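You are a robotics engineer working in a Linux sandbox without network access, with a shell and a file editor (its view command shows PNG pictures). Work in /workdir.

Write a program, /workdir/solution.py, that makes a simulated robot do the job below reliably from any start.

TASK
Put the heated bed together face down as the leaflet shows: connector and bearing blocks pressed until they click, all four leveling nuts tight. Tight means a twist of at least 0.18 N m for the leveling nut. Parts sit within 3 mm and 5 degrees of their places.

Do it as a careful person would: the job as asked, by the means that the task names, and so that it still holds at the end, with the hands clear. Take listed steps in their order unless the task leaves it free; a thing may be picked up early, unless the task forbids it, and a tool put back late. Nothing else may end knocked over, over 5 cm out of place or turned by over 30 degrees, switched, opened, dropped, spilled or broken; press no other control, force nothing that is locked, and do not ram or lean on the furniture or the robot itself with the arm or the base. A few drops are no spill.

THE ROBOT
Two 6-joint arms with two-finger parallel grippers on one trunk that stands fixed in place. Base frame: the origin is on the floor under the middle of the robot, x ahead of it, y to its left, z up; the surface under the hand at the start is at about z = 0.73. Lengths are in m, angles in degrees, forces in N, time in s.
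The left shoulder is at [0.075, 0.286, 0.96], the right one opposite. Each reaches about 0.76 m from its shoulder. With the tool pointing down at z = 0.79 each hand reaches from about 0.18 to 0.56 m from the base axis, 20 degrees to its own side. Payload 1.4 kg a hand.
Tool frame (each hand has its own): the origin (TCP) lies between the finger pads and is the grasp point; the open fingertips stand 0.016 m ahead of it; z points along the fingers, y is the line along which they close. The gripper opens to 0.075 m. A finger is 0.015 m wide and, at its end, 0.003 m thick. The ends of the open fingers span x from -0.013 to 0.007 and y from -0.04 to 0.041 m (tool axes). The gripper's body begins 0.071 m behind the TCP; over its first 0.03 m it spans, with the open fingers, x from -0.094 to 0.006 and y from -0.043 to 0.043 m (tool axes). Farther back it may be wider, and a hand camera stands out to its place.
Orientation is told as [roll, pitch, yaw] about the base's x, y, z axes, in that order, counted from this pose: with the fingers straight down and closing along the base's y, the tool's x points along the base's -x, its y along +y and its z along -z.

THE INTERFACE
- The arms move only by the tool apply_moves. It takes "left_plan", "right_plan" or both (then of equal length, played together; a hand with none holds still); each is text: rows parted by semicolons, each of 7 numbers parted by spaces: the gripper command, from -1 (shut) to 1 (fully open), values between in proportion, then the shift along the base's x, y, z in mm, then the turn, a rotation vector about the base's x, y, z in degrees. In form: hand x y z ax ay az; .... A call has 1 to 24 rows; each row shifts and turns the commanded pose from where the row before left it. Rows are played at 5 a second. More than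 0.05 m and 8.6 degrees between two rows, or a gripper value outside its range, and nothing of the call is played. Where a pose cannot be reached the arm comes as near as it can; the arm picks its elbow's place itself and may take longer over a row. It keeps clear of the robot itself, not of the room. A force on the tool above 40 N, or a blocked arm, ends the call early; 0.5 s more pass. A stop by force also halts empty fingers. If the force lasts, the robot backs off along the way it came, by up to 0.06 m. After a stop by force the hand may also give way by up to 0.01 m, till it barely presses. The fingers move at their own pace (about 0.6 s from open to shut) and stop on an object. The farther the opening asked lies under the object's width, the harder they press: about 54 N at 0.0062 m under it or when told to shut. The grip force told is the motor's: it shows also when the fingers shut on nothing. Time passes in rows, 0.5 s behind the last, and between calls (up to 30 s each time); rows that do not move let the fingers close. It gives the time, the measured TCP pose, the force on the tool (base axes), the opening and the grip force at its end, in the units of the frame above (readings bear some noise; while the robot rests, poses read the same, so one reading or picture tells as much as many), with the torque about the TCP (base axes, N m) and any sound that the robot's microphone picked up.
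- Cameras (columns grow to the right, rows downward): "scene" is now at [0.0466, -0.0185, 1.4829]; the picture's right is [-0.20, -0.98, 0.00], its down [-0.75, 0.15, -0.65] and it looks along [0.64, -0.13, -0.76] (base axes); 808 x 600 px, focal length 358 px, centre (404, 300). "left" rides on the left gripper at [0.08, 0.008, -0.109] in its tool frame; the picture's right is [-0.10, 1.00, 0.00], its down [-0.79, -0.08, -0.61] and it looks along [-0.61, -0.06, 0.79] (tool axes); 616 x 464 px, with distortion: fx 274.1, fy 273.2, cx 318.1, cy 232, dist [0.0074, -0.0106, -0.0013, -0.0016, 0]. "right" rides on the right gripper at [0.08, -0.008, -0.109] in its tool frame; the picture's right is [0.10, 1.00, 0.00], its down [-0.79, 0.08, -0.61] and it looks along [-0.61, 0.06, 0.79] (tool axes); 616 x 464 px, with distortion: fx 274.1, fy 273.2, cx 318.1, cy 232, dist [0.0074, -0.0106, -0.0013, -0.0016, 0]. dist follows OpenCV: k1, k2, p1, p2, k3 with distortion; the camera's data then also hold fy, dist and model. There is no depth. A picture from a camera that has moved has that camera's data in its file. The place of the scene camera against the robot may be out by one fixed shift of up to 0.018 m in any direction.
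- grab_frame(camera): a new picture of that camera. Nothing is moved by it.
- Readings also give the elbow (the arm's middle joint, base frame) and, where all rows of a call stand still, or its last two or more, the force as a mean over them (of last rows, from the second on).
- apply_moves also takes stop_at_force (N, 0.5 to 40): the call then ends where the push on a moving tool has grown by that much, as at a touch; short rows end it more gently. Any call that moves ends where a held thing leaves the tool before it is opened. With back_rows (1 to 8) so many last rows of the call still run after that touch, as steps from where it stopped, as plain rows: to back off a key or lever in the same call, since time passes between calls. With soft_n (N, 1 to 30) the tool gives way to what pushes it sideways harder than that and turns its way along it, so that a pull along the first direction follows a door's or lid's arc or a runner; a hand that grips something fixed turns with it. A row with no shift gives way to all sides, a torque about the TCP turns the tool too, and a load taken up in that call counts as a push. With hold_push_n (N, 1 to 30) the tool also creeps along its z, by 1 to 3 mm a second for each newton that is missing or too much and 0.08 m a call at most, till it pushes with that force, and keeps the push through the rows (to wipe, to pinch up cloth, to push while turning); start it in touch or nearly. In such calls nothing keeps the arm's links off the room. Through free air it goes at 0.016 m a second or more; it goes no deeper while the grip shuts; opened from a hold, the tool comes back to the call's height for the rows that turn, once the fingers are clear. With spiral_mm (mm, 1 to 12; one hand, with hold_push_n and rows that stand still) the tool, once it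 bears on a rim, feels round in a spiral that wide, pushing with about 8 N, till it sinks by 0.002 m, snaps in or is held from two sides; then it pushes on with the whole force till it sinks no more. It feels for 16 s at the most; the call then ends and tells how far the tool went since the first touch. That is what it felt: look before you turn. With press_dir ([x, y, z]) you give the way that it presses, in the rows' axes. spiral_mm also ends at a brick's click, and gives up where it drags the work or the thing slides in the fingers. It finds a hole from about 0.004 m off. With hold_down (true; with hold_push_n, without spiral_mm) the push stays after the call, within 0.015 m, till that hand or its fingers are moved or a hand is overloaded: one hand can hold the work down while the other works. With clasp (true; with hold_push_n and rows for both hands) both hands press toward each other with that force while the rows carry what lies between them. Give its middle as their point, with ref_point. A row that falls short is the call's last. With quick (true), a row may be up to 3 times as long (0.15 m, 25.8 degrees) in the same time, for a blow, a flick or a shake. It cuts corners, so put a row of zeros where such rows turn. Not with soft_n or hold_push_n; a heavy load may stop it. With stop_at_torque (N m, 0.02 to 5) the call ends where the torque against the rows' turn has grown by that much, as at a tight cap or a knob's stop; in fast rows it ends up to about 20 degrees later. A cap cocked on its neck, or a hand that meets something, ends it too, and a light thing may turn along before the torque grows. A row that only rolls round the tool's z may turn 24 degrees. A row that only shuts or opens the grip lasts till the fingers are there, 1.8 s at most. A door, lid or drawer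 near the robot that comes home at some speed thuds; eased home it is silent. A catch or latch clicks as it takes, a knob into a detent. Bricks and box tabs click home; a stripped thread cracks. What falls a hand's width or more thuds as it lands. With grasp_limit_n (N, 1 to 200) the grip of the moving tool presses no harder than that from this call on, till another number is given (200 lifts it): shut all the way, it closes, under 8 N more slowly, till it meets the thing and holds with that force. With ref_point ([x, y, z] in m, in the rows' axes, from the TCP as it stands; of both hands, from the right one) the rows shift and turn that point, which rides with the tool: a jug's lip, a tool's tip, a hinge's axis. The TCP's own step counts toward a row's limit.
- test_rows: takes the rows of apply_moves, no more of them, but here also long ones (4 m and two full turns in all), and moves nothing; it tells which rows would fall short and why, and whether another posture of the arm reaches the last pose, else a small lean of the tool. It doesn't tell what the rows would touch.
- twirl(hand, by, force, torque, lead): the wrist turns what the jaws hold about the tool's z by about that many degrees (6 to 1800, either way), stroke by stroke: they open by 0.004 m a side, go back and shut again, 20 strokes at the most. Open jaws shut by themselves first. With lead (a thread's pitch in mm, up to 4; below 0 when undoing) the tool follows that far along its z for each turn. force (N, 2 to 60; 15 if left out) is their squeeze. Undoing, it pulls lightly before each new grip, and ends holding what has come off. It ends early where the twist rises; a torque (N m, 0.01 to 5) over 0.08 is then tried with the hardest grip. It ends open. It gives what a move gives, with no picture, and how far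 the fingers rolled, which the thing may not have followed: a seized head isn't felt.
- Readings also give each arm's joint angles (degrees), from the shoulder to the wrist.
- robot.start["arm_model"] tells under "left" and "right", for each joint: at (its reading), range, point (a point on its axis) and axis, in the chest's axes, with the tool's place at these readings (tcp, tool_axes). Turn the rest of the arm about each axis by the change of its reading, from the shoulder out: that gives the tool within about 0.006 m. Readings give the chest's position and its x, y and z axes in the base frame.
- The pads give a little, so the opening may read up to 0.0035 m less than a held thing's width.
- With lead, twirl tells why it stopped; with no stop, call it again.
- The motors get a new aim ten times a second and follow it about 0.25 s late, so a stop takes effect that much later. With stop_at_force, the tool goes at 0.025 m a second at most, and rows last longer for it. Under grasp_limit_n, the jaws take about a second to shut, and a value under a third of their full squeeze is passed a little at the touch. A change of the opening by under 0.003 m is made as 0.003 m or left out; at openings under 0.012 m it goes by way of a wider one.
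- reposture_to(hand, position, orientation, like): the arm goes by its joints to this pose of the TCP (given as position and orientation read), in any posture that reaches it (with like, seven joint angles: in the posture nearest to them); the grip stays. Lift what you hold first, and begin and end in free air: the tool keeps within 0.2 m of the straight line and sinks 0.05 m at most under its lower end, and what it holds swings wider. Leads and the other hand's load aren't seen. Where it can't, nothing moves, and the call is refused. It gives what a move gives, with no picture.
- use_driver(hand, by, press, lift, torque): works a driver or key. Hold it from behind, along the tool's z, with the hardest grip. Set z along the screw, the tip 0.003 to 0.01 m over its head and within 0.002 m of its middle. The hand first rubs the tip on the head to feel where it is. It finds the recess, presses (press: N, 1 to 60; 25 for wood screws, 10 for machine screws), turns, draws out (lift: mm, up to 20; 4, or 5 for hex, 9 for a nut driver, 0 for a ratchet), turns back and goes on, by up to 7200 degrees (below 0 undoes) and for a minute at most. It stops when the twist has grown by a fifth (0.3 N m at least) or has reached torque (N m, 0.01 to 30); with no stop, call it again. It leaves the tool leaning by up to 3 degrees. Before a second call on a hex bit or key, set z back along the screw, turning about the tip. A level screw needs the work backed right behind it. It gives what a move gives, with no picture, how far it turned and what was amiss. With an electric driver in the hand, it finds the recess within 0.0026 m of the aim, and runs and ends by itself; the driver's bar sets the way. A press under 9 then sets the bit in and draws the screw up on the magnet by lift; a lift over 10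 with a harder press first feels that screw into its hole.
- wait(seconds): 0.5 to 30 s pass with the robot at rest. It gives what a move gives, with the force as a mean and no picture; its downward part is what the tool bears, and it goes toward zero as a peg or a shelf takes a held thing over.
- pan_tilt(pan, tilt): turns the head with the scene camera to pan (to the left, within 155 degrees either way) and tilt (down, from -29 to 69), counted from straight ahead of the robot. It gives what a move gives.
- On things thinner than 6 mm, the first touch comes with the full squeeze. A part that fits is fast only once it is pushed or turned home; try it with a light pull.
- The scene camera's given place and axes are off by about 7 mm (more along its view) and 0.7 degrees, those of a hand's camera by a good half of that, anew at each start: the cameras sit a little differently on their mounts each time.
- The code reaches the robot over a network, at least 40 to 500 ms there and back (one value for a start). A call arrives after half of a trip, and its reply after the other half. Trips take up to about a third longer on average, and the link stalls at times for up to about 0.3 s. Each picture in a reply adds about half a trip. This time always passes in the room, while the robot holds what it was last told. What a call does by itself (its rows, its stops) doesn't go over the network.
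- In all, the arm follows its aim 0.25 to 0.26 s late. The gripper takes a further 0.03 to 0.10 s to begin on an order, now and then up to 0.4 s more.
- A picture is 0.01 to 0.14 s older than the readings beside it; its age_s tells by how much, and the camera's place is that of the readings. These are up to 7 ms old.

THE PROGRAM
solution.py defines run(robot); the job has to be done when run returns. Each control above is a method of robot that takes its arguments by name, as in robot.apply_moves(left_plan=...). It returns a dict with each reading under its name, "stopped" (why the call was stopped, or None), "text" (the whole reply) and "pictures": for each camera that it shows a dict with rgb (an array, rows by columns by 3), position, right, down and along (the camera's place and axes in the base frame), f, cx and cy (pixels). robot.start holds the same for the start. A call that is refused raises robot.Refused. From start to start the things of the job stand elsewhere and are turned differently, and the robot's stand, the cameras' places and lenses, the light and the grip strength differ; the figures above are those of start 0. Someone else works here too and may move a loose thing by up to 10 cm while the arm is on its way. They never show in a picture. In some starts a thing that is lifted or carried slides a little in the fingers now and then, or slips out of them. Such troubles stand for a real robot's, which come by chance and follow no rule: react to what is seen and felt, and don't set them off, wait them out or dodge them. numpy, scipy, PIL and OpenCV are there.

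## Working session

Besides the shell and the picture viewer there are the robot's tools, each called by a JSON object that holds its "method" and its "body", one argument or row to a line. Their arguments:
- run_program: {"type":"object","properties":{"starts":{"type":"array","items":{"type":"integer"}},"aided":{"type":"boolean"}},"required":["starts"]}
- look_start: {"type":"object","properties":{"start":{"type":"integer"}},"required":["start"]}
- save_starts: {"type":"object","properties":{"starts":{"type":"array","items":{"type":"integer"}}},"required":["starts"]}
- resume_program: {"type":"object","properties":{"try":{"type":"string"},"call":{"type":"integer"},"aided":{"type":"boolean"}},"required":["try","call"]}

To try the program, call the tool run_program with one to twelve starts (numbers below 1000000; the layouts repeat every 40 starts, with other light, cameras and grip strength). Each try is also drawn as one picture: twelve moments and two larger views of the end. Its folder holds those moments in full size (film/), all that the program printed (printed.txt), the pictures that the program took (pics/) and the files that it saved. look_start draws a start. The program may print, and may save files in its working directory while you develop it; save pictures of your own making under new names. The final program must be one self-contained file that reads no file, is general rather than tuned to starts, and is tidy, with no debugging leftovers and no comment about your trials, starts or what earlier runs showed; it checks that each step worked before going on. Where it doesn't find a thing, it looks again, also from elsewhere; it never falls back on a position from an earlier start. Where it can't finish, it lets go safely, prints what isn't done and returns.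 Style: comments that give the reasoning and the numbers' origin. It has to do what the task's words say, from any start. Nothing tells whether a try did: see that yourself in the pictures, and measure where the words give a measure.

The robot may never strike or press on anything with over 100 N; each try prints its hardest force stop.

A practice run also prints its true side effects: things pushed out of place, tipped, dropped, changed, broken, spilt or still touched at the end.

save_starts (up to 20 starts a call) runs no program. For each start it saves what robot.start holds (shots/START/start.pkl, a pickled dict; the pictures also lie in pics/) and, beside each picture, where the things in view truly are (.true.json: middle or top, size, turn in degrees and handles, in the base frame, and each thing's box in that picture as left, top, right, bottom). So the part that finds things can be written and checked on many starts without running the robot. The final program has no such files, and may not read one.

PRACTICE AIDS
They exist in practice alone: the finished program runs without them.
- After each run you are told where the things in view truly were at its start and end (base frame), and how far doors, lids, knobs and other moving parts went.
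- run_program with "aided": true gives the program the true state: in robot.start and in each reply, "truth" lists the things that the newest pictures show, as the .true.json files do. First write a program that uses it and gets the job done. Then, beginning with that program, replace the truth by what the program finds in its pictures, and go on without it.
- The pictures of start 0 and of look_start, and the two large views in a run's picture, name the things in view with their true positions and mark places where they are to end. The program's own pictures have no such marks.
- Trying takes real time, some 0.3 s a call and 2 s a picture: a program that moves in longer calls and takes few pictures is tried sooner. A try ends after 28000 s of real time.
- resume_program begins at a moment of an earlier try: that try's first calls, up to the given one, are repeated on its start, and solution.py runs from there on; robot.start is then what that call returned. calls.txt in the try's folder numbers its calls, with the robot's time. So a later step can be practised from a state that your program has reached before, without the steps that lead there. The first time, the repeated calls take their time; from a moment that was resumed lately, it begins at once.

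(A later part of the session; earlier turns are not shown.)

```bash
cd /workdir && cat src/20_arm.py src/30_plate.py
```

```text
# ---------------------------------------------------------------------------
# The arm. Sizes and ranges are those of robot.start["arm_model"]. The six joints
# are: swing, shoulder, elbow, wrist pitch, wrist side and roll.
# ---------------------------------------------------------------------------

SIDES = ("left", "right")
ARM_BASE = {"left": np.array([0.06, 0.3, 0.96]), "right": np.array([0.06, -0.3, 0.96])}
SHOULDER_OUT, UPPER_ARM, WRIST_LINK = 0.02, 0.264, 0.074
FOREARM, ELBOW_BEND = math.hypot(0.245, 0.06), math.atan2(0.06, 0.245)
WRIST_TO_TCP = np.array([0.044, 0.0, 0.1663])
POINTING_DOWN = np.diag([-1.0, 1.0, -1.0])
# The ranges less some 5 degrees, which commands need to overcome friction; the elbow
# also keeps 18 degrees from being straight, where a pose no longer tells the joints.
JOINT_LOW, JOINT_HIGH = rad([-140, -80, 32, -82, -82, -113]), rad([140, 112, 165, 82, 82, 113])
LINK_MASSES = (1.47, 0.98, 0.47, 0.4, 0.75)  # kg, typical of such an arm; only their ratios matter
RESERVE = rad([3, 3, 12, 4, 4, 4])  # how far corrections may go beyond the ranges that are planned with
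FULL_OPENING = 75 * MM


def chain(side, q):
    """The tool's pose, and each joint's axis and a point on it."""
    swing = rot_z(q[0])
    shoulder = ARM_BASE[side] + swing[:, 0] * SHOULDER_OUT
    elbow = shoulder + (swing @ rot_y(q[1]))[:, 2] * UPPER_ARM
    pitch = elbow + (swing @ rot_y(q[1] + q[2] - ELBOW_BEND))[:, 2] * FOREARM
    pitched = swing @ rot_y(q[1] + q[2] + q[3] - np.pi)
    wrist = pitch - pitched[:, 2] * WRIST_LINK
    leaned = pitched @ rot_x(q[4])
    R = leaned @ rot_z(q[5]) @ POINTING_DOWN
    axes = np.array([UP, swing[:, 1], swing[:, 1], swing[:, 1], pitched[:, 0], leaned[:, 2]])
    return pose(R, wrist + R @ WRIST_TO_TCP), axes, np.array([ARM_BASE[side], shoulder, elbow, pitch, wrist, wrist])


def jacobian(side, q):
    T, axes, points = chain(side, q)
    return np.vstack([np.cross(axes, T[:3, 3] - points).T, axes.T])


def joints_for(side, T):
    """The joints that give a pose, or each of an array of poses, elbow up; not numbers where it is too far away."""
    x, y, z = (T[..., :3, 3] - T[..., :3, :3] @ WRIST_TO_TCP - ARM_BASE[side]).T
    swing, R = np.arctan2(y, x), (T[..., :3, :3] @ POINTING_DOWN).T
    ahead, across = np.cos(swing) * R[:, 0] + np.sin(swing) * R[:, 1], np.cos(swing) * R[:, 1] - np.sin(swing) * R[:, 0]
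    pitch, lean = np.arctan2(ahead[2], R[2, 2]), -np.arcsin(np.clip(across[2], -1, 1))
    r, z = np.hypot(x, y) - SHOULDER_OUT + WRIST_LINK * np.sin(pitch), z + WRIST_LINK * np.cos(pitch)
    c = (r * r + z * z - UPPER_ARM ** 2 - FOREARM ** 2) / (2 * UPPER_ARM * FOREARM)
    bend = np.arccos(np.where(np.abs(c) <= 1, c, np.nan))
    shoulder = np.arctan2(r, z) - np.arctan2(FOREARM * np.sin(bend), UPPER_ARM + FOREARM * c)
    elbow = bend + ELBOW_BEND
    return np.array([swing, shoulder, elbow, pitch + np.pi - shoulder - elbow, lean, np.arctan2(*across[:2])]).T


def weight_torques(side, q):
    """The torque that the arm's own weight puts on each joint."""
    T, axes, points = chain(side, q)
    centres = [*(points[1:4] + points[2:5]) / 2, points[4], points[4] + T[:3, :3] @ (0.01, 0, 0.07)]
    torques = np.zeros(6)
    for last, (mass, centre) in enumerate(zip(LINK_MASSES, centres), 2):
        arm = centre - points[:last]
        torques[:last] += 9.81 * mass * (arm[:, 0] * axes[:last, 1] - arm[:, 1] * axes[:last, 0])
    return torques


def read_tool(side, reply):
    roll, pitch, yaw = rad(reply[side + "_orientation"])
    return pose(rot_z(yaw) @ rot_y(pitch) @ rot_x(roll) @ POINTING_DOWN, reply[side + "_position"])


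def heard(reply):
    return re.findall("snap|click|pop", " ".join(re.findall("heard:.*", reply["text"])))


def read_joints(side, reply):
    """Joints and pose are both told rounded (0.1 degree, 0.1 mm); together they tell the joints finer."""
    j, sign = rad(reply[side + "_joint angles"]), 1 if side == "right" else -1
    q = np.array([sign * j[0], j[1], j[3], j[4], -sign * (j[5] - np.pi / 2), -sign * j[6]])
    weight = np.array([rad(0.04) / (0.1 * MM)] * 3 + [0.8] * 3)
    J, gap = jacobian(side, q) * weight[:, None], difference(read_tool(side, reply), chain(side, q)[0]) * weight
    return q + np.linalg.solve(J.T @ J + np.eye(6), J.T @ gap)


# The links are not quite where the motors tell. What is unknown about that, as one vector for each arm:
OFFSET, SAG, PLAY, STAND, MOUNT = (slice(i, i + 6) for i in range(0, 30, 6))
ARM_GUESS = np.concatenate([np.zeros(6),                                # each joint's zero
                            rad([0, 0.04, 0.04, 0.28, 0.8, 0]),         # its sag for 1 N m
                            rad([0.18, 0.07, 0.02, 0.02, 0.08, 0.03]),  # half its play
                            rad([0, 0, 0, 0, -0.8, 0]),                 # how the robot stands
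                            np.zeros(6)])                               # how the camera sits
ARM_DOUBT = np.concatenate([rad([0.8, 0.8, 0.8, 2.5, 2.5, 2.5]),
                            rad([1e-4, 0.02, 0.03, 0.1, 0.3, 1e-4]),
                            rad([0.08, 0.05, 0.04, 0.04, 0.06, 0.04]),
                            [5 * MM, 5 * MM, 10 * MM], rad([0.4, 0.6, 1e-3]),
                            [3 * MM, 3 * MM, 6 * MM], rad([0.4, 0.4, 0.4])])

# Dry friction, per joint: by LAG a moving joint trails its command when it comes to rest. A joint at
# rest does not follow small commands at all, but a pulse of one row moves it by
# PULSE_GAIN * (height - PULSE_FLOOR), give or take PULSE_SCATTER. That allows steps of half a mm.
LAG = rad([0.25, 1.3, 0.9, 0.8, 0.5, 0.6])
STIFFNESS = np.array([80, 80, 80, 10, 10, 10])  # N m for each radian between command and joint
PULSE_FLOOR = rad([0.8, 2.45, 1.6, 1.1, 0.9, 1.0])
PULSE_GAIN = np.array([0.4, 0.55, 0.5, 0.36, 0.32, 0.33])
PULSE_SCATTER = rad([0.1, 0.11, 0.25, 0.09, 0.04, 0.08])


def quietest_step(J, miss):
    """The step against this miss by those joints that promise the least error: each one that is moved adds its
    scatter, and a small lean of the tool is a good price for a quiet wrist joint doing a big one's work."""
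    levers, best = (J * J).sum(0), (np.inf, None)
    for used in (list(c) for n in range(1, 6) for c in itertools.combinations((0, 2, 3, 4, 5), n)):
        step = np.zeros(6)
        step[used] = np.linalg.solve(J[:, used].T @ J[:, used] + np.diag(0.02 * levers[used]), J[:, used].T @ miss)
        error = ((miss - J @ step) ** 2).sum() + (levers * (PULSE_SCATTER ** 2 + 0.04 * step ** 2))[used].sum()
        best = min(best, (error, step), key=lambda b: b[0])
    return best[1]


class Arm:
    """One arm: its readings, its command, and what is known about where it truly is."""

    def __init__(self, robot, side, sounds):
        self.robot, self.side, self.sounds, self.errors = robot, side, sounds, ARM_GUESS.copy()
        self.reply = robot.start
        self.q, self.slack = read_joints(side, robot.start), np.zeros(6)
        self.command, self.grip = read_tool(side, robot.start), 1.0
        self.mount = inverse(self.command) @ View(robot.start["pictures"][side]).pose
        # Each for turning back and forth, as they differ; both are learnt on the way.
        self.lag, self.floor = np.array([LAG, LAG]), np.array([PULSE_FLOOR, PULSE_FLOOR])
        self.calibrated, self.adrift = False, False
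        self.obstacles = []  # what is too tall to pass over, each with the inverse of its pose

    def reading(self, name):
        return self.reply[f"{self.side}_{name}"]

    @property
    def opening(self):
        return self.reading("opening")

    def state(self, q=None):
        """All that the true pose depends on besides the errors."""
        q = self.q if q is None else q
        return q, weight_torques(self.side, q), self.slack

    def stand(self, errors):
        return moved(pose(p=ARM_BASE[self.side]), errors[STAND]) @ pose(p=-ARM_BASE[self.side])

    def tool(self, state=None, errors=None):
        """Where the tool truly is."""
        q, torques, slack = state or self.state()
        e = self.errors if errors is None else errors
        return self.stand(e) @ chain(self.side, q + e[OFFSET] + e[SAG] * torques - e[PLAY] * slack)[0]

    def camera(self, state=None, errors=None):
        e = self.errors if errors is None else errors
        return self.tool(state, e) @ self.mount @ moved(np.eye(4), e[MOUNT])

    def joints(self, T):
        """The readings at which the tool is truly at T, sag and play aside. T may be an array of poses."""
        return joints_for(self.side, inverse(self.stand(self.errors)) @ T) - self.errors[OFFSET]

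    def solve(self, T, spare=0.0):
        """The readings at which the tool is truly at T, play aside; None if that is out of reach."""
        q = self.joints(T)
        if not ((q > JOINT_LOW + spare) & (q < JOINT_HIGH - spare)).all():
            return None
        return q - self.errors[SAG] * weight_torques(self.side, q)

    def reach(self, T):
        q = self.solve(T, -RESERVE)
        if q is None:
            raise Trouble(f"the {self.side} hand does not reach {T[:3, 3].round(2)}")
        return q

    def note(self, reply, way=()):
        """Takes a reply in. way: the joints passed, which tell on which side of its play each joint ends."""
        q = read_joints(self.side, reply)
        play = np.maximum(self.errors[PLAY], rad(0.01))
        for step in np.diff([self.q, *way, q], axis=0):
            self.slack = np.clip(self.slack + step / play, -1, 1)
        self.q, self.reply = q, reply
        self.sounds += heard(reply)

    def play(self, commands, way=(), **options):
        """Plays joint commands as rows. True if all ran; else the command is set anew where the arm is."""
        rows = []
        for q in commands:
            T = chain(self.side, q)[0]
            step = difference(T, self.command)
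            parts = int(max(norm(step[:3]) / 0.049, norm(step[3:]) / rad(8.5))) + 1
            rows += [np.r_[self.grip, step[:3] / MM / parts, deg(step[3:]) / parts]] * parts
            self.command = T
        for first in range(0, len(rows), 24):
            plan = ";".join(" ".join(f"{v:.5f}" for v in row) for row in rows[first:first + 24])
            reply = self.robot.apply_moves(**{self.side + "_plan": plan}, **options)
            self.note(reply, way if first + 24 >= len(rows) and not reply["stopped"] else ())
            if reply["stopped"]:
                self.command, self.adrift = read_tool(self.side, reply), True
                return False
        return True

    def anchor(self, q):
        """Rows are steps from the robot's own command, which it shifts after a stop or a row that fell short.
        Only reposture_to sets it outright; where that is refused, things stay as they are. For free air."""
        T, self.adrift = chain(self.side, q)[0], False
        R = T[:3, :3] @ POINTING_DOWN
        angles = deg([math.atan2(R[2, 1], R[2, 2]), -math.asin(R[2, 0]), heading(R)])
        with contextlib.suppress(self.robot.Refused):
            self.note(self.robot.reposture_to(hand=self.side, position=T[:3, 3].tolist(), orientation=angles.tolist(),
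                                              like=self.reading("joint angles")))
            self.command = T
        P('anchor', self.side, self.reply['time'], deg(self.q - q), file='pulses')  #D

    def trailing(self, lead):
        """By how much the joints trail when they move forth (1) or back (-1)."""
        return lead * np.where(lead > 0, self.lag[1], self.lag[0])

    def glide(self, way, free=False, **options):
        """Runs through these joints, one a row. The commands lead by the lag, so that the arm keeps to the way.
        free: nothing is touched, so what the joints fall short by tells their lag."""
        way = np.array([*way, way[-1]])
        lead, run, commands = np.zeros(6), np.zeros(6), []
        for step, q in zip(np.diff([self.q, *way], axis=0), way):
            lead, run = np.clip(lead + step / rad(0.25), -1, 1), np.where(run * step < 0, 0, run) + step
            commands.append(q + self.trailing(lead))
        done = self.play(commands, way[:-3], **options)
        short = (way[-1] - self.q) * np.sign(run)
        if done and free and not self.adrift and np.abs(short).max() < rad(1.5):
            learnt = (run > 0).astype(int), np.arange(6)
            self.lag[learnt] = np.clip(self.lag[learnt] + 0.3 * short * (np.abs(run) > rad(1.5)), 0, 2.5 * LAG)
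        P('glide', self.side, done, free, deg(short), deg(run), file='glides')  #D
        return done

    def pulse(self, step):
        """Moves the joints by about that step (2 degrees at most) and leaves the motors without strain."""
        start, slack, up, active = self.q, self.slack, (step > 0).astype(int), step != 0
        floor = self.floor[up, np.arange(6)]
        if not self.play([start, start + np.sign(step) * floor + step / PULSE_GAIN, start]):
            return False
        P('  did', (100 * deg(self.q - start)).round(), file='pulses')  #D
        if (np.abs(self.q - start) * ~active).max() > rad(0.3):  # joints creep if the robot's command has shifted
            self.anchor(self.q)
            return True
        self.slack = np.where(active, self.slack, slack)  # what the other joints' readings did is noise
        # Friction differs with posture and load, so the floor is set right by what came of the pulse.
        done = (self.q - start) * np.sign(step)
        short = np.where(done < rad(0.03), np.maximum(np.abs(step), rad(0.15)), np.abs(step) - done) / PULSE_GAIN
        trust = 0.4 / (1 + np.abs(step) / rad(0.5))
        self.floor[up, np.arange(6)] = np.clip(floor + active * trust * short, 0.4 * PULSE_FLOOR, 3 * PULSE_FLOOR)
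        return True

    def levers(self, point):
        """How each joint moves a point given in the tool's axes."""
        J = jacobian(self.side, self.q)
        J[:3] += np.cross(J[3:].T, self.tool()[:3, :3] @ point).T
        return J

    def gap(self, T, point):
        """The motion from where the tool is to T, as that of a point given in the tool's axes."""
        return difference(T @ pose(p=point), self.tool() @ pose(p=point))

    def aim(self, T, point, within, heights, pulses=8):
        """Pulses the tool to a place between these heights over T, from which the shoulder alone brings it to T.
        A single joint's way is the only one that friction cannot bend. within: the allowed miss across, in
        lean and in turn. Pulses cannot take a lean out; they are only kept from adding much to it."""
        scale = np.array(within)[[0, 0, 0, 1, 1, 2]]
        for _ in range(pulses):
            J, gap = self.levers(point), self.gap(T, point)
            lowered = (np.eye(6) - np.outer(J[:, 1], np.eye(6)[2]) / J[2, 1]) / scale[:, None]
            miss, step = lowered @ gap, np.zeros(6)
            # Long pulses stray, also downwards, so they are made higher up.
            low, high = np.add(heights, np.clip(0.7 * (norm(miss[:2]) * scale[0] - 3 * MM), 0, 8 * MM))
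< truncated lines 273-310 >
..."Works the fingers while the arm stands still; four rows, as they take 0.6 s and may begin late."""
        self.grip = float(np.clip(2 * opening / FULL_OPENING - 1, -1, 1))
        self.play([self.q] * 4, **({"grasp_limit_n": squeeze} if squeeze else {}))


# ---------------------------------------------------------------------------
# The plate as a gauge. Its bright rim is a square of known size, so each picture
# of it tells where the camera is. A Kalman filter learns from that both where the
# plate lies and by how much each arm's readings are off.
# ---------------------------------------------------------------------------

RIM_HALF = 74 * MM  # to the middle of the bright line, which is 2 mm wide
RIM_OUT = np.repeat([rot_z(k * np.pi / 2)[:, 0] for k in range(4)], 48, axis=0)
RIM_ALONG = np.cross(UP, RIM_OUT)
RIM = RIM_OUT * RIM_HALF + RIM_ALONG * np.tile(np.linspace(-70, 70, 48), 4)[:, None] * MM
INSIDE, OUTSIDE = (RIM - 5 * MM * RIM_OUT)[2::4], (RIM + 7 * MM * RIM_OUT - 6 * MM * UP)[2::4]
# What the arm's model leaves unexplained in a camera's pose.
POSE_NOISE = np.diag([(0.2 * MM) ** 2] * 3 + [rad(0.08) ** 2] * 3)


def plate_contrast(view, poses, sigma, counted=slice(None)):
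    """For poses of the plate in the camera's axes: how far it is colourless inside and board or table outside,
    at the counted ones of the OUTSIDE points."""
    green, value = view.greenness(), view.rgb.max(2)
    board = ramp(green, 0.05, 0.15)
    level = np.median(value[green > 0.15]) if (green > 0.15).any() else 100.0
    ground = blurred(np.maximum(board, ramp(value / level, 1.0, 1.3)).astype(np.float32), sigma)
    points = np.vstack([INSIDE[counted], OUTSIDE[counted]])
    pixels = view.lens(apply_all(poses, points))
    (inner, outer), seen = np.hsplit(sample(ground, pixels), 2), np.hsplit(view.shows(pixels), 2)
    return ((outer - inner) * (seen[0] & seen[1])).sum(1) / len(OUTSIDE)


def search_plate(view):
    """The plate's pose, but for quarter turns, from a picture of the whole table; and how clearly it shows."""
    def best(xs, ys, turns):
        poses = np.array([pose(rot_z(turn), (x, y, PLATE_Z)) for turn in turns for x in xs for y in ys])
        scores = plate_contrast(view, inverse(view.pose) @ poses, 1.5)
        return poses[scores.argmax()], scores.max()

    T, _ = best(np.arange(0.25, 0.78, 0.01), np.arange(-0.4, 0.4, 0.01), rad(np.arange(0, 90, 10)))
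    near = np.arange(-5, 6) * 2 * MM
    return best(T[0, 3] + near, T[1, 3] + near, heading(T) + rad(np.arange(-8, 9, 2)))


def socket_side(view, T):
    """A score for each quarter turn of T: the white lettering lies opposite the white socket."""
    x, y = np.meshgrid(np.arange(-28, 28.1, 1.0), np.arange(50, 66, 1.0))
    strip = np.stack([x, y, 0 * x], -1).reshape(-1, 3) * MM
    ends = np.abs(strip[:, 0]) > 18 * MM
    white, scores = view.rgb.min(2), []
    for k in range(4):
        turned = T @ pose(rot_z(k * np.pi / 2))
        socket = sample(white, view.project(apply(turned, strip + 6 * MM * UP)))
        letters = sample(white, view.project(apply(turned, -strip)))
        scores.append(socket[~ends].mean() - socket[ends].mean() + letters[ends].mean())
    return np.array(scores)


def rim_points(view, T, reach, hidden):
    """Looks for the bright line within reach (pixels) of where T puts it: model points, pixels, normals."""
    pixels = view.lens(apply(T, RIM))
    normals = unit(view.lens(apply(T, RIM + MM * RIM_ALONG)) - pixels) @ [[0, -1], [1, 0]]
    across = ((view.lens(apply(T, RIM + MM * RIM_OUT)) - pixels) * normals).sum(1)
    normals *= np.sign(across)[:, None]
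    s = np.arange(-reach - 7, reach + 7.01, 0.25)
    profiles = sample(view.rgb[..., ::2].min(2), pixels[:, None] + normals[:, None] * s[:, None], cv2.INTER_CUBIC)
    slope = np.gradient(cv2.GaussianBlur(profiles, (9, 1), 1.5), axis=1)
    half = np.round(np.clip(np.abs(across), 0.9, 5) * 4).astype(int)[:, None]
    middles, rows = np.flatnonzero(np.abs(s) <= reach), np.arange(len(RIM))[:, None]
    strength = np.minimum(slope[rows, middles - half], -1.5 * slope[rows, middles + half])
    middle, offset = middles[strength.argmax(1)][:, None], 0
    for sign in (1, -1):  # the line's middle lies halfway between its rising and its falling flank
        window = middle - sign * half + np.arange(-3, 4)
        peak = window[rows, (sign * slope[rows, window]).argmax(1)[:, None]]
        a, b, c = (sign * slope[rows, peak + np.arange(-1, 2)]).T
        offset += (s[peak[:, 0]] + 0.25 * np.clip(0.5 * (a - c) / np.minimum(a - 2 * b + c, -1e-6), -1, 1)) / 2
    visible = view.shows(pixels) & ~hidden
    found = visible & (strength.max(1) > 1)
    return RIM[found], (pixels + normals * offset[:, None])[found], normals[found], visible.sum()


def fit_pose(expected, doubt, step, groups, sigma, rounds=3):
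    """Robust Gauss-Newton for the small motion of a thing from its expected pose, with covariance doubt.
    groups: (view, camera from outer axes, model points, pixels, normals). Gives motion, covariance, residuals."""
    prior = np.linalg.inv(doubt)
    for _ in range(rounds):
        T, rows, gaps = moved(expected, step), [], []
        for view, into, points, pixels, normals in groups:
            arms = points @ T[:3, :3].T
            local = apply(into, arms + T[:3, 3])
            gaps.append(((view.lens(local) - pixels) * normals).sum(1))
            n = normals * view.focal / local[:, 2:]
            pull = np.c_[n, -(n * local[:, :2]).sum(1) / local[:, 2]] @ into[:3, :3]
            rows.append(np.hstack([pull, np.cross(arms, pull)]))
        J, gaps = np.vstack(rows), np.concatenate(gaps)
        weights = (0.7 * sigma * (1 + (gaps / sigma) ** 2)) ** -2
        covariance = np.linalg.inv(J.T @ (J * weights[:, None]) + prior)
        step = step - covariance @ (J.T @ (weights * gaps) + prior @ step)
    return step, covariance, gaps


def covered(points, eye, covers):
    """Which points lie behind one of the covers, which are (shape, pose). All is in the plate's axes."""
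    hidden = np.zeros(len(points), bool)
    for shape, place in covers:
        hidden |= shape.hides(apply(inverse(place), points), apply(inverse(place), eye), 1.5 * MM)
    return hidden


def rim_hidden(T, covers):
    """The rim points that are covered or that the camera sees at under 15 degrees, where they glare.
    T: the plate in the camera's axes."""
    eye = inverse(T)[:3, 3]
    return covered(RIM, eye, covers) | (unit(eye - RIM)[:, 2] < math.sin(rad(15)))


class PlateFit:
    """Finds the plate in a picture, as a motion from its expected pose in the camera's axes. A carriage that is in
    place hides much of the rim but is as good a gauge itself; carriage is its pose on the plate, or None."""

    def __init__(self, view, expected, covers, carriage):
        self.view, self.expected, self.covers, self.carriage = view, expected, covers, carriage
        self.sight = carriage is not None and Sight(view, CARRIAGE, [c for c in covers if c[0] is not CARRIAGE.shape])

    @contextlib.contextmanager
    def posed(self, step):
        """For the while, the picture's pose is one in the plate's axes."""
        before, self.view.pose = self.view.pose, inverse(moved(self.expected, step))
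        yield
        self.view.pose = before

    def carriage_match(self, poses, sigma):
        """For poses of the plate: how well the carriage's edges run along edges in the picture, blurred by sigma."""
        with self.posed(np.zeros(6)):
            points, _, normals, _ = (a[::2] for a in self.sight.edges(self.carriage))
        # Directions are doubled, so that an edge counts the same from either side.
        slopes = self.sight.slopes[0] + 1j * self.sight.slopes[1]
        edges = (slopes ** 2).sum(2) / ((np.abs(slopes) ** 2).sum(2) + 40)
        pixels = self.view.lens(apply_all(poses, apply(self.carriage, points)))
        found = sample(blurred(np.dstack([edges.real, edges.imag]), sigma), pixels) @ (1, 1j)
        return ((found / (normals @ (1, 1j)) ** 2).real * self.view.shows(pixels)).sum(1) / (len(points) + 10)

    def draw(self, doubt):
        """Where the plate is too uncertain to look for a thin line: draws poses, and narrows down on the best."""
        random, step, spread = np.random.default_rng(0), np.zeros(6), doubt
        counted = ~covered(OUTSIDE, inverse(self.expected)[:3, 3], self.covers)
        for sigma in (8, 6, 4, 3, 2, 2):
            steps = step + random.normal(size=(1000, 6)) @ np.linalg.cholesky(spread * 2).T
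            poses = np.array([moved(self.expected, s) for s in steps])
            scores = plate_contrast(self.view, poses, sigma, counted)
            if self.sight:
                scores += sigma / 2 * self.carriage_match(poses, sigma)
            elite = steps[np.argsort(0.002 * (steps @ np.linalg.inv(doubt) * steps).sum(1) - scores)[:25]]
            step, spread = elite.mean(0), np.cov(elite.T) + 0.02 * spread
        return step

    def fit(self, doubt, step, widest):
        """Fits the edges, beginning at that motion and looking that many pixels far. Gives the motion, its
        covariance, and the numbers of edge points that agree and that should be visible."""
        view, expected = self.view, self.expected
        hidden = rim_hidden(moved(expected, step), self.covers)
        for reach, sigma in ((widest, 0.4 * widest), (0.6 * widest, 0.2 * widest), (3, 0.7), (2, 0.35)):
            *found, visible = rim_points(view, moved(expected, step), reach, hidden)
            groups = [(view, np.eye(4), *found)]
            if self.sight:  # its edges are less sharp, so every second point will do
                with self.posed(step):
                    points, pixels, normals = (a[::2] for a in self.sight.edge_points(self.carriage, reach)[2:])
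                groups.append((view, np.eye(4), apply(self.carriage, points), pixels, normals))
                visible += len(points)
            step, covariance, gaps = fit_pose(expected, doubt, step, groups, sigma)
        agree = np.abs(gaps) < np.where(np.arange(len(gaps)) < len(found[0]), 0.5, 0.8)
        return step, covariance, agree.sum(), visible


class Gauge:
    """The filter. Its state: the errors of the left arm, of the right arm, and the plate's x, y and turn."""

    def __init__(self, arms, plate):
        self.arms, self.plate = arms, plate
        self.forget()

    def forget(self):
        self.covariance = np.diag(np.r_[ARM_DOUBT, ARM_DOUBT, 0, 0, 0] ** 2)
        self.loosen(12 * MM, rad(3))

    @staticmethod
    def push(shift, turn):
        return np.diag(np.r_[np.zeros(60), shift, shift, turn] ** 2)

    def loosen(self, shift, turn):
        """The plate may have been moved by about that much."""
        self.covariance = self.covariance + self.push(shift, turn)

    def update(self, arm, view, covers=(), carriage=None, strained=False, at_plate=False):
        """Learns from a hand camera's picture and sets the picture's pose. Gives the number of edge points that
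        were used: 0 if too few are in view, None if the plate is not where it should be.
        strained: the arm bears on something and is bent, so only the picture's pose is set.
        at_plate: the work is at the plate, which may therefore have been pushed."""
        def seen_from_camera(change):
            plate = moved(self.plate, np.array([change[-3], change[-2], 0, 0, 0, change[-1]]))
            return inverse(arm.camera(view.state, arm.errors + change[:30])) @ plate

        expected = seen_from_camera(np.zeros(33))
        view.pose = self.plate @ inverse(expected)
        in_view = (view.shows(view.lens(apply(expected, RIM))) & ~rim_hidden(expected, covers)).sum()
        if carriage is not None:
            in_view += view.shows(view.lens(apply(expected @ carriage, CARRIAGE.shape.points))).sum() // 5
        if in_view < 30 or norm(expected[:3, 3]) > 0.5:
            return 0
        first = 30 * SIDES.index(arm.side)
        C = np.zeros((6, 63))
        C[:, np.r_[first:first + 30, 60:63]] = np.transpose(
            [difference(seen_from_camera(change), expected) for change in np.eye(33) * 1e-6]) / 1e-6
        lever = np.eye(6)  # the camera's own small turns show as shifts of the plate
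        lever[:3, 3:] = np.cross(expected[:3, 3] - (0, 0, 0.13), np.eye(3))
        noise = lever @ POSE_NOISE @ lever.T * (60 if strained else 1)

        # Where the picture does not fit well, two more stories are tried, each at a price in edge points: the swing
        # joint, which no weight loads, has coasted across its play; or the plate has been pushed.
        stories, best = [(0, self.covariance, np.zeros(6))], (np.inf,)
        plate = PlateFit(view, expected, covers, carriage)
        if arm.calibrated and not strained:
            stories.append((5, self.covariance, -C[:, first] * arm.errors[PLAY][0]))
        if at_plate:
            stories.append((7, self.covariance + self.push(5 * MM, rad(4)), np.zeros(6)))
        for price, prior, coast in stories:
            doubt = C @ prior @ C.T + noise + 2 * np.outer(coast, coast)
            blur = math.sqrt(np.trace(doubt[:3, :3])) * view.focal[0] / norm(expected[:3, 3])  # in pixels
            for drawn in (False, True)[:1 + (blur > 5)]:
                if best[0] > price + 8:
                    start = plate.draw(doubt) if drawn else np.zeros(6)
                    step, left, agree, visible = plate.fit(doubt, start, np.clip(4 * blur, 4, 10))
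                    surprise = step @ np.linalg.solve(doubt, step)
                    P(arm.side, arm.reply['time'], 'S' * strained, carriage is not None, in_view, agree, visible, 'blur', blur, 'chi', surprise, mmdeg(step), price, 'drawn' * drawn, file='gauge')  #D
                    # Two of the four sides agree with any slide along them, so a jump has to have more.
                    share = 0.62 if max(norm(step[:3]) / (4 * MM), norm(step[3:]) / rad(3)) > 1 else 0.5
                    if agree >= max(share * visible, 15) and surprise < 90:
                        cost = price + surprise / 3 + max(in_view, visible) - agree
                        best = min(best, (cost, prior, coast, doubt, step, left, agree), key=lambda b: b[0])
        if not np.isfinite(best[0]):
            return None
        _, prior, coast, doubt, step, left, agree = best
        if not strained:
            gain = prior @ C.T @ np.linalg.inv(doubt)
            change, covariance, slack = gain @ step, prior - gain @ (doubt - left) @ gain.T, view.state[2]
            self.covariance = (covariance + covariance.T) / 2
            for i, side in enumerate(SIDES):
                self.arms[side].errors += change[30 * i:30 * i + 30]
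            slack[0] = np.clip(slack[0] + 2 * coast @ np.linalg.solve(doubt, step), -1, 1)
            self.plate = moved(self.plate, np.array([change[-3], change[-2], 0, 0, 0, change[-1]]))
        view.pose = self.plate @ inverse(moved(expected, step))
        return agree
```

```bash
cd /workdir && sed -n 268,312p src/20_arm.py; cat src/40_finding.py src/50_moves.py
```

```text
            J, gap = self.levers(point), self.gap(T, point)
            lowered = (np.eye(6) - np.outer(J[:, 1], np.eye(6)[2]) / J[2, 1]) / scale[:, None]
            miss, step = lowered @ gap, np.zeros(6)
            # Long pulses stray, also downwards, so they are made higher up.
            low, high = np.add(heights, np.clip(0.7 * (norm(miss[:2]) * scale[0] - 3 * MM), 0, 8 * MM))
            if max(norm(miss[:2]), abs(miss[5])) > 1 and -gap[2] > low - 2.5 * MM:
                miss[3:5] /= max(1.0, norm(miss[3:5]))
                step = quietest_step(lowered @ J, miss)
                step += np.maximum(self.errors[PLAY], 0) * (np.sign(step) - self.slack) * (step != 0)
            height = J[2] @ step - gap[2]
            if not low < height < high:
                step[1] = ((low + high) / 2 - height) / J[2, 1]
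            P('aim', _, mmdeg(lowered @ gap * scale), 'h', -gap[2] * 1e3, 'step', (100 * deg(step)).round(), file='pulses')  #D
            if not step.any() or not self.pulse(step * min(1.0, rad(2) / np.abs(step).max())):
                return

    def lower(self, depth, point):
        """Lets the shoulder alone take the point down by that much, 4 mm a row, or press with 0.4 N for each mm
        left. On a short way one row goes further, to break the joint loose. Gives the last command."""
        shoulder, turn = np.eye(6)[1], -depth / self.levers(point)[2, 1]
        start, n = self.q + shoulder * self.lag[1, 1], int(abs(depth) / (4 * MM)) + 1
        self.play([start + shoulder * t for t in (*np.arange(1, n) * turn / n, max(turn, LAG[1]), turn, turn)])
        return start + shoulder * turn

    def wobble(self, command, size, twist):
        """The soft wrist joints strain round in a circle about the command, twice. A part that bears on the
        flank of a round tip slides downhill more easily than uphill, so this works it onto the peg."""
        turns = np.arange(12) * np.pi / 3
        sway = np.c_[np.zeros((12, 3)), np.cos(turns), np.sin(turns), np.sin(turns / 2)]
        swaying = command + sway * (LAG + (0, 0, 0, size, 0.7 * size, twist))
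        self.play([*swaying, command + np.eye(6)[5] * LAG[5], command])

    def spring(self, force, point):
        """How far each joint's command has to be ahead for its spring to bear its share of a force at the point."""
        return force @ self.levers(point)[:3] / STIFFNESS

    def strain(self, force, point):
        """The same for a joint at rest, whose friction has to be overcome as well."""
        ahead = self.spring(force, point)
        return ahead + self.trailing(np.clip(ahead / LAG, -1, 1))

    def set_opening(self, opening, squeeze=None):
        """Works the fingers while the arm stands still; four rows, as they take 0.6 s and may begin late."""
        self.grip = float(np.clip(2 * opening / FULL_OPENING - 1, -1, 1))
        self.play([self.q] * 4, **({"grasp_limit_n": squeeze} if squeeze else {}))


# ---------------------------------------------------------------------------
# Finding the parts: first as spots in a view from above that is put together
# from several pictures, then exactly, by fitting their edges.
# ---------------------------------------------------------------------------

CELL = 2.5 * MM
MAP_X, MAP_Y = np.meshgrid(np.arange(0.17, 0.84, CELL), np.arange(-0.6, 0.6, CELL), indexing="ij")


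def from_above(views, heights, images):
    """Lays images(view), a list of them, onto the table's map and averages over the views, the sharper ones
    counting more. Gives the maps, and where any view saw the table."""
    points = np.stack([MAP_X, MAP_Y, heights + 0 * MAP_X], -1).astype(np.float32)
    total, weights = 0, 0
    for view in views:
        pixels, ray = view.project(points).astype(np.float32), view.eye - points
        distance = np.linalg.norm(ray, axis=-1)
        weight = view.shows(pixels) * (ray[..., 2] / distance) ** 3 / distance
        total = total + np.array([sample(image.astype(np.float32), pixels) for image in images(view)]) * weight
        weights = weights + weight
    return (total / np.maximum(weights, 1e-9)).astype(np.float32), weights > 0.2


def outline_match(image, shape, turns, band):
    """The pose on the map where the image is highest in a band within the shape's outline and lowest in one
    around it, and that contrast."""
    n = int((shape.radius + band) / CELL) + 2
    best, cells = (-np.inf, None), np.stack(np.mgrid[-n:n + 1, -n:n + 1], -1).reshape(-1, 2) * CELL
    for turn in turns:
        points = np.c_[cells, np.full(len(cells), shape.corners[:, 2].min() + 2 * MM)] @ rot_z(turn)
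        inside = (shape.distance(points) < 0).reshape(2 * n + 1, -1).astype(np.uint8)
        square = np.ones((2 * round(band / CELL) + 1,) * 2, np.uint8)
        inner, outer = inside - cv2.erode(inside, square), cv2.dilate(inside, square) - inside
        scores = cv2.filter2D(image, -1, (inner / inner.sum() - outer / outer.sum()).astype(np.float32))
        i = np.unravel_index(scores.argmax(), scores.shape)
        best = max(best, (scores[i], pose(rot_z(turn), (MAP_X[i], MAP_Y[i], BOARD_Z))), key=lambda b: b[0])
    return best[::-1]


def find_board(views):
    (green,), _ = from_above(views, BOARD_Z, lambda view: [ramp(view.greenness(), 0.05, 0.15)])
    T, _ = outline_match(green, BOARD, rad(np.arange(0, 180, 4)), 25 * MM)
    T, contrast = outline_match(green, BOARD, heading(T) + rad(np.arange(-4, 4.1, 0.4)), 8 * MM)
    if contrast < 0.3:
        raise Trouble("the work board is not to be seen")
    return T if T[0, 1] > 0 else T @ pose(rot_z(np.pi))


def ground(board, points):
    """The height of the board or the table under these points."""
    local = apply(inverse(board), points)
    return np.where((np.abs(local[..., :2]) < BOARD_HALF).all(-1), BOARD_Z, TABLE_Z)


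def spots(views, board, kinds):
    """For each kind, the places that have its colour and size, as (strength, point), the clearest first."""
    def images(view):
        red, blue, light = view.colours
        return [view.tint(kind) for kind in kinds] + [ramp(blue + 0.15 * red, 0.1, -0.2) * ramp(red, 0.3, 0.5), light]

    def disc(image, inner, outer):
        distance = np.hypot(*np.mgrid[-16:17, -16:17]) * CELL
        kernel = ((distance >= inner) & (distance < outer)).astype(np.float32)
        return cv2.filter2D(image, -1, kernel / kernel.sum())

    heights = ground(board, np.stack([MAP_X, MAP_Y, 0 * MAP_X], -1)) + 10 * MM
    (*maps, brass, light), seen = from_above(views, heights, images)
    # Just behind the board stands the leaflet, with pictures of all the parts.
    local = apply(inverse(board), np.stack([MAP_X, MAP_Y, 0 * MAP_X], -1))
    seen &= local[..., 1] < 0.185
    found = {}
    for kind, image in zip(kinds, maps):
        if kind is CARRIAGE:
            T, contrast = outline_match(image * seen, kind.shape, rad(np.arange(0, 180, 5)), 10 * MM)
            found[kind] = [(contrast, T[:3, 3] + 12 * MM * UP)]
            continue
        around = disc(image, 1.3 * kind.spot, 2 * kind.spot)
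        strength = disc(image, 0, kind.spot) - 1.5 * around
        if kind is NUT:  # shadows are dark, too, but have no brass in the middle
            strength = (strength + around) * ramp(disc(brass, 0, 7 * MM) - disc(brass, 9 * MM, 16 * MM), -0.03, 0.1)
        if kind is CONNECTOR:  # on the white table only its shading gives it away
            even = cv2.medianBlur(np.clip(light * 100 + 128, 0, 255).astype(np.uint8), 21) / 100 - 1.28
            uneven = np.minimum(np.abs(light - even), 0.3).astype(np.float32)
            shading = disc(uneven, 0, 1.3 * kind.spot) - disc(uneven, 2 * kind.spot, 3 * kind.spot)
            strength = np.maximum(strength, 4 * shading * ramp(disc(image, 0, 1.5 * kind.spot), 0.5, 0.8))
        strength = strength * seen
        peaks = np.argwhere((strength >= cv2.dilate(strength, np.ones((11, 11)))) & (strength > 0.08))
        found[kind] = sorted(((strength[i, j], np.array([MAP_X[i, j], MAP_Y[i, j], heights[i, j]])) for i, j in peaks),
                             key=lambda spot: -spot[0])
    return found


class Sight:
    """One picture, prepared for fitting one kind of part. blockers: (shape, pose) of what may hide it."""

    def __init__(self, view, kind, blockers=()):
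        self.view, self.shape, self.blockers = view, kind.shape, blockers
        self.tint = view.tint(kind, 0.8).astype(np.float32)
        self.near_tint = 0.3 + 0.7 * cv2.dilate(self.tint, np.ones((5, 5)))
        smooth = blurred(view.rgb, 0.6)
        self.slopes = [cv2.Sobel(smooth, -1, dx, 1 - dx, scale=1 / 8) for dx in (1, 0)]

    def edges(self, T):
        """The edge points in sight, with their pixels and normals; and which lie on the outline, where the
        normal points outwards."""
        view, eye = self.view, apply(inverse(T), self.view.eye)
        points, tangents = self.shape.edges(eye)
        world = apply(T, points)
        pixels = view.project(world)
        keep = view.shows(pixels)
        if view.hand is not None:  # what stands out before the fingers is not hidden by them
            on_tool = apply(inverse(view.tool), world)
            keep |= (on_tool[:, 0] > 8 * MM) & (np.linalg.norm(on_tool, axis=1) < 50 * MM)
        keep &= ~self.shape.hides(points, eye, -0.15 * MM)
        for shape, place in self.blockers:
            keep &= ~shape.hides(apply(inverse(place), world), apply(inverse(place), view.eye), -0.3 * MM)
        # Points that crowd together in the picture would count the same evidence many times.
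        keep = np.flatnonzero(keep)
        keep = keep[np.unique(np.floor(pixels[keep] / 2) @ (1, 1024), return_index=True)[1]]
        keep.sort()
        points, tangents, pixels = points[keep], tangents[keep], pixels[keep]
        rays = unit(points - eye)
        sideways = unit(np.cross(rays, tangents))
        normals = unit(view.project(apply(T, points + 0.1 * MM * tangents)) - pixels) @ [[0, -1], [1, 0]]
        normals *= np.sign(((view.project(apply(T, points + 0.1 * MM * sideways)) - pixels) * normals).sum(1))[:, None]
        left, right = (self.shape.hides(points + s * MM * sideways + 0.2 * rays, eye, 0) for s in (1, -1))
        normals[left & ~right] *= -1
        return points, pixels, normals, left != right

    def crossing(self, pixels, normals):
        """How strongly the colour changes across these edges and not along them, 0 to 1."""
        gx, gy = (sample(slope, pixels) for slope in self.slopes)
        nx, ny = normals[..., :1], normals[..., 1:]
        across, along = np.linalg.norm(gx * nx + gy * ny, axis=-1), np.linalg.norm(gx * ny - gy * nx, axis=-1)
        return np.maximum(across - along, 0) / (across + 12) * sample(self.near_tint, pixels)

    def match(self, T, shifts):
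        """How well the part at T fits the picture for each of these shifts in pixels, about 0 to 1."""
        _, pixels, normals, outline = self.edges(T)
        if outline.sum() < 8:
            return np.zeros(len(shifts))
        if len(shifts) > 1:
            pixels, normals, outline = (a[::len(a) // 70 + 1] for a in (pixels, normals, outline))
        at = pixels + shifts[:, None]
        inside, outside = (sample(self.tint, (at + s * normals)[:, outline]) for s in (-2.5, 2.5))
        return self.crossing(at, normals).mean(1) + 0.3 * (inside - 0.7 * outside).mean(1)

    def score(self, T):
        return self.match(T, np.zeros((1, 2)))[0]

    def edge_points(self, T, reach):
        """For each edge point, the clearest change of colour within reach pixels; as a group for fit_pose."""
        points, pixels, normals, _ = self.edges(T)
        s = np.arange(-reach - 0.75, reach + 0.76, 0.25)
        at = pixels[:, None] + normals[:, None] * s[:, None]
        profiles = sample(self.view.rgb, at, cv2.INTER_CUBIC)
        slope = np.linalg.norm(profiles[:, 4:] - profiles[:, :-4], axis=2)
        a, b, c = slope[:, :-2], slope[:, 1:-1], slope[:, 2:]
        worth = ((b >= a) & (b > c) & (b > 7)) * np.sqrt(b) * np.exp(-(s[3:-3] / reach) ** 2)
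        worth = worth * sample(self.near_tint, at[:, 3:-3])
        pick = np.arange(len(points)), worth.argmax(1)
        offset = s[3:-3][pick[1]] + 0.125 * (a - c)[pick] / np.minimum((a - 2 * b + c)[pick], -1e-6)
        found = worth[pick] > 0
        targets = pixels + normals * offset[:, None]
        return self.view, inverse(self.view.pose), points[found], targets[found], normals[found]


def refine(sights, expected, doubt, start=None, reaches=(4, 3, 2, 1.5, 1.5)):
    """The pose that fits the edges best, given its expected value and covariance (about the part's middle);
    and how well it fits."""
    middle = pose(p=sights[0].shape.centre)
    step = np.zeros(6) if start is None else difference(start @ middle, expected @ middle)
    for reach in reaches:
        T = moved(expected @ middle, step) @ inverse(middle)
        groups = [sight.edge_points(T, reach) for sight in sights]
        groups = [(view, into, points - middle[:3, 3], *rest) for view, into, points, *rest in groups]
        step, _, _ = fit_pose(expected @ middle, doubt, step, groups, reach / 3, rounds=2)
    T = moved(expected @ middle, step) @ inverse(middle)
    return T, np.mean([sight.score(T) for sight in sights])


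def spread(shift, turn, axes=np.eye(3), lever=np.zeros(3)):
    """A pose's covariance from its doubts along and about these axes, in mm and degrees.
    lever: from the point about which the thing turns to its middle."""
    A = np.kron(np.eye(2), axes)
    A[:3, 3:] = np.cross(axes.T, lever).T
    return A @ np.diag(np.r_[np.multiply(shift, (MM,) * 3), rad(np.multiply(turn, (1,) * 3))] ** 2) @ A.T


def likely_poses(sights, turns, point, reach, count):
    """Tries the part in each of these turns within reach of the point. Gives the best few poses."""
    centre, tried = sights[0].shape.centre, []
    for R in turns:
        T, score = pose(R, point - R @ centre), 0
        normal, wanted = np.diag([1e-3, 1e-3, 0.02]), np.zeros(3)  # with one picture, the height stays
        for sight in sights:
            size = sight.view.pixel_size(point)
            steps = np.arange(-reach / size, reach / size + 1, 2)
            shifts = np.stack(np.meshgrid(steps, steps), -1).reshape(-1, 2)
            scores = sight.match(T, shifts)
            score += scores.max()
            J = (sight.view.project(point + MM * np.eye(3)) - sight.view.project(point)).T / MM * size
            normal, wanted = normal + J.T @ J, wanted + J.T @ shifts[scores.argmax()] * size
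        tried.append((score, shifted(T, np.linalg.solve(normal, wanted))))
    best = []
    for _, T in sorted(tried, key=lambda t: -t[0]):
        if len(best) < count and all(norm(difference(T, other)[3:]) > rad(16) for other in best):
            best.append(T)
    return best


def board_edge(board, point):
    """How far the point lies outside the board's nearest edge, and that edge's outward direction."""
    local = apply(inverse(board), point)[:2]
    beyond = np.abs(local) - BOARD_HALF
    axis = beyond.argmax()
    return beyond[axis], board[:3, axis] * np.sign(local[axis])


def laid_flat(kind, T):
    """T turned about the part's middle into the rest that it is within 7 degrees of; None if there is none."""
    for rest in kind.rests:
        up = T[:3, :3] @ rest[2]
        if not kind.period and abs(rest[2, 2]) < 0.5:  # a round part may lie on any line of its side
            up = unit(UP - T[:3, 2] * T[2, 2])
        if angle_between(up, UP) < rad(7):
            return turned(T, turn_onto(up, UP), apply(T, kind.shape.centre))
    return None


def headings(kind, rest, step):
    """The turns about the vertical that make a difference to a part that lies this way."""
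    span = kind.period if abs(rest[2, 2]) > 0.99 else np.pi if kind in (SHORT_SPACER, TALL_SPACER) else 2 * np.pi
    return np.arange(0, max(span - 1e-6, 1e-6), step)


def sunk(kind, T, board):
    """Whether the part would stick in the board or the table, by more than both are known to."""
    points = apply(T, kind.shape.points)
    inside = (np.abs(apply(inverse(board), points)[:, :2]) < BOARD_HALF - 6 * MM).all(1)
    return (points[:, 2] < np.where(inside, BOARD_Z, TABLE_Z) - 4 * MM).any()


def fit_part(kind, views, board, point, blockers, thorough):
    """The pose of a part that lies near the point, and how well that fits the pictures. Parts lie flat or lean
    on the board's edge; thorough also tries further from the point, and leaning any way."""
    sights, leans = [Sight(view, kind, blockers) for view in views], [np.eye(3)]
    beyond, outward = board_edge(board, point)
    if thorough:
        leans += [rot(rot_z(a)[0] * rad(27)) for a in rad(np.arange(0, 360, 72))]
    elif abs(beyond) < kind.shape.radius + 6 * MM and kind is not CARRIAGE:
        leans += [rot(np.cross(UP, outward) * rad(lean)) for lean in (18, 36)]
    step, fits = min(rad(15), 4 * MM / kind.shape.radius) * (1.5 if thorough else 1), []
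    for rests in (kind.rests[:1], kind.rests[1:]):  # the other rests are tried unless upright fits beyond doubt
        turns = [lean @ rot_z(turn) @ rest for rest in rests for turn in headings(kind, rest, step) for lean in leans]
        if turns and not any(score > 0.8 for _, score in fits):
            starts = likely_poses(sights, turns, point, (22 if thorough else 11) * MM, 5)
            for T, score in (refine(sights, start, spread(4, 12)) for start in starts):
                # From most sides a block or nut looks the same upside down, which is by far the rarer way to lie.
                fits.append((T, score * (0.6 if sunk(kind, T, board) else 0.85 if T[2, 2] < -0.7 else 1)))
    T, score = max(fits, key=lambda fit: fit[1])
    flat = laid_flat(kind, T)
    if flat is None:
        return T, score
    # What all but lies flat does lie flat, and its height is then known better than the pictures tell it.
    level, kept = refine(sights, flat, spread(2, (0.02, 0.02, 5)), reaches=(2, 1.5, 1.5))
    if kept < 0.85 * score:
        return T, score
    sink = ground(board, apply(level, kind.shape.centre)) - lowest(kind, level)
    if kind is CARRIAGE and sink < -5 * MM:
        sink -= RAILS.corners[:, 2].min()
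    return shifted(level, sink * UP * (abs(sink) < 5 * MM)), kept


# ---------------------------------------------------------------------------
# Getting about. One arm works at a time while the other waits at its side.
# ---------------------------------------------------------------------------

# The assembly's top is at 0.795; nothing else on the table is as tall.
SAFE_Z = 0.812
# The plate that carries both arms: it reaches 0.16 m ahead, at a height of 0.89 m.
ARM_STAND = Shape([(0, 160, -450, 450, 730, 905)], step=100)


def tool_axes(azimuth, tilt, lean=0.0):
    """Fingers down with the camera looking towards azimuth, then tilted that way, then leaned sideways."""
    return rot_z(azimuth) @ rot_y(-tilt) @ rot_x(lean) @ POINTING_DOWN


def bearing(arm, point):
    return math.atan2(point[1] - ARM_BASE[arm.side][1], point[0] - ARM_BASE[arm.side][0])


def hand_points(T, opening=FULL_OPENING):
    return apply(T, gripper_points(round(opening / MM))[0])


def crowded(arm, points, margin=25 * MM):
    return any(shape.distance(apply(T, points)).min() < margin for shape, T in arm.obstacles)


def eased(n):
    """n shares of a way that begins and ends gently."""
    t = np.arange(1, n + 1) / n
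    return 0.5 * t + 0.5 * t * t * (3 - 2 * t)


def straight(arm, goal, step=8 * MM, **options):
    """Takes the tool along a straight way, by about that step a row."""
    start = arm.tool()
    gap = difference(goal, start)
    n = int(max(norm(gap[:3]) / step, norm(gap[3:]) / rad(6))) + 1
    return arm.glide([arm.reach(moved(start, gap * t)) for t in eased(n)], **options)


def upwards(arm, q, height, step):
    """The joints on the way straight up from q; where the reach ends, the shoulder alone does the rest."""
    start, way = arm.tool(arm.state(q)), [q]
    for t in eased(int(height / step) + 1):
        above = arm.solve(shifted(start, height * t * UP), -1.2 * RESERVE)
        if above is None:
            left = start[2, 3] + height * t - arm.tool(arm.state(way[-1]))[2, 3]
            above = way[-1] + np.eye(6)[1] * left / jacobian(arm.side, way[-1])[2, 1]
        way.append(above)
    return way[1:]


def rise(arm, height):
    arm.glide(upwards(arm, arm.q, height, 8 * MM))


def travel(arm, q, load=np.zeros((0, 3)), exact=False):
    """Goes to these joints over the top of everything. load: the corners of what is held, in the tool's axes.
    exact: fine work follows, which even a small shift of the robot's command would spoil."""
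    points = np.vstack([gripper_points(round(arm.opening / MM))[0], load])

    def lifted(q, z):
        """The shoulder is drawn back until the hand is high and clear enough, which no reach can hinder."""
        for _ in range(6):
            T = arm.tool(arm.state(q))
            world = apply(T, points)
            short = max(z - world[:, 2].min(), 0.02 * crowded(arm, world))
            if short < 2 * MM:
                break
            q = q - np.eye(6)[1] * short / max(0.2, norm((T[:3, 3] - ARM_BASE[arm.side])[:2]))
        return q

    def risen(q):
        """The way straight up from these joints to the safe height."""
        height = SAFE_Z - apply(arm.tool(arm.state(q)), points)[:, 2].min()
        return [q] + (upwards(arm, q, height, 15 * MM) if height > 4 * MM else [])

    up, down = risen(arm.q), risen(q)[::-1]
    gap = down[0] - up[-1]
    shift = difference(chain(arm.side, down[0])[0], chain(arm.side, up[-1])[0])
    n = int(max(np.abs(gap).max() / rad(6), norm(shift[:3]) / 0.03, norm(shift[3:]) / rad(6))) + 1
    across = [lifted(up[-1] + gap * t, SAFE_Z) for t in eased(n)]
    if not arm.glide(up[1:] + across + down[1:] + [q], free=True):
        raise Trouble(f"the {arm.side} arm was stopped on its way: {arm.reply['stopped']}")
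    if exact or arm.adrift or (np.abs(arm.q - q) > 1.5 * LAG + rad(0.5)).any():
        arm.anchor(q)


def park(arm):
    """Beside the table's near corner, out of the scene camera's way and of the other arm's."""
    out = 1 if arm.side == "left" else -1
    q = arm.reach(pose(tool_axes(out * rad(15), 0), (0.29, out * 0.43, 0.96)))
    if np.abs(q - arm.q).max() > rad(5):
        travel(arm, q)


def viewpoints(arm, point, aside, least):
    """Joints and camera poses that show the point from the safe height and at least that far off, by the angle
    aside clear of the fingertips."""
    out = []
    for turn, tilt in itertools.product(rad(np.arange(-75, 76, 25)), rad(np.arange(-24, 41, 8))):
        T = pose(tool_axes(bearing(arm, point) + turn, tilt))
        eye = (T @ arm.mount)[:3, 3]
        ray = rot(T[:3, 1] * aside) @ unit(-eye)
        nearest = (SAFE_Z + 2 * MM - hand_points(T)[:, 2].min() + eye[2] - point[2]) / max(-ray[2], 0.05)
        for distance in max(nearest, least) + np.array([0, 0.04, 0.09]):
            there = shifted(T, point - distance * ray - eye)
            q = arm.solve(there)
            if distance < 0.45 and q is not None and not crowded(arm, hand_points(there)):
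                out.append((q, there @ arm.mount))
                break
    return out
```

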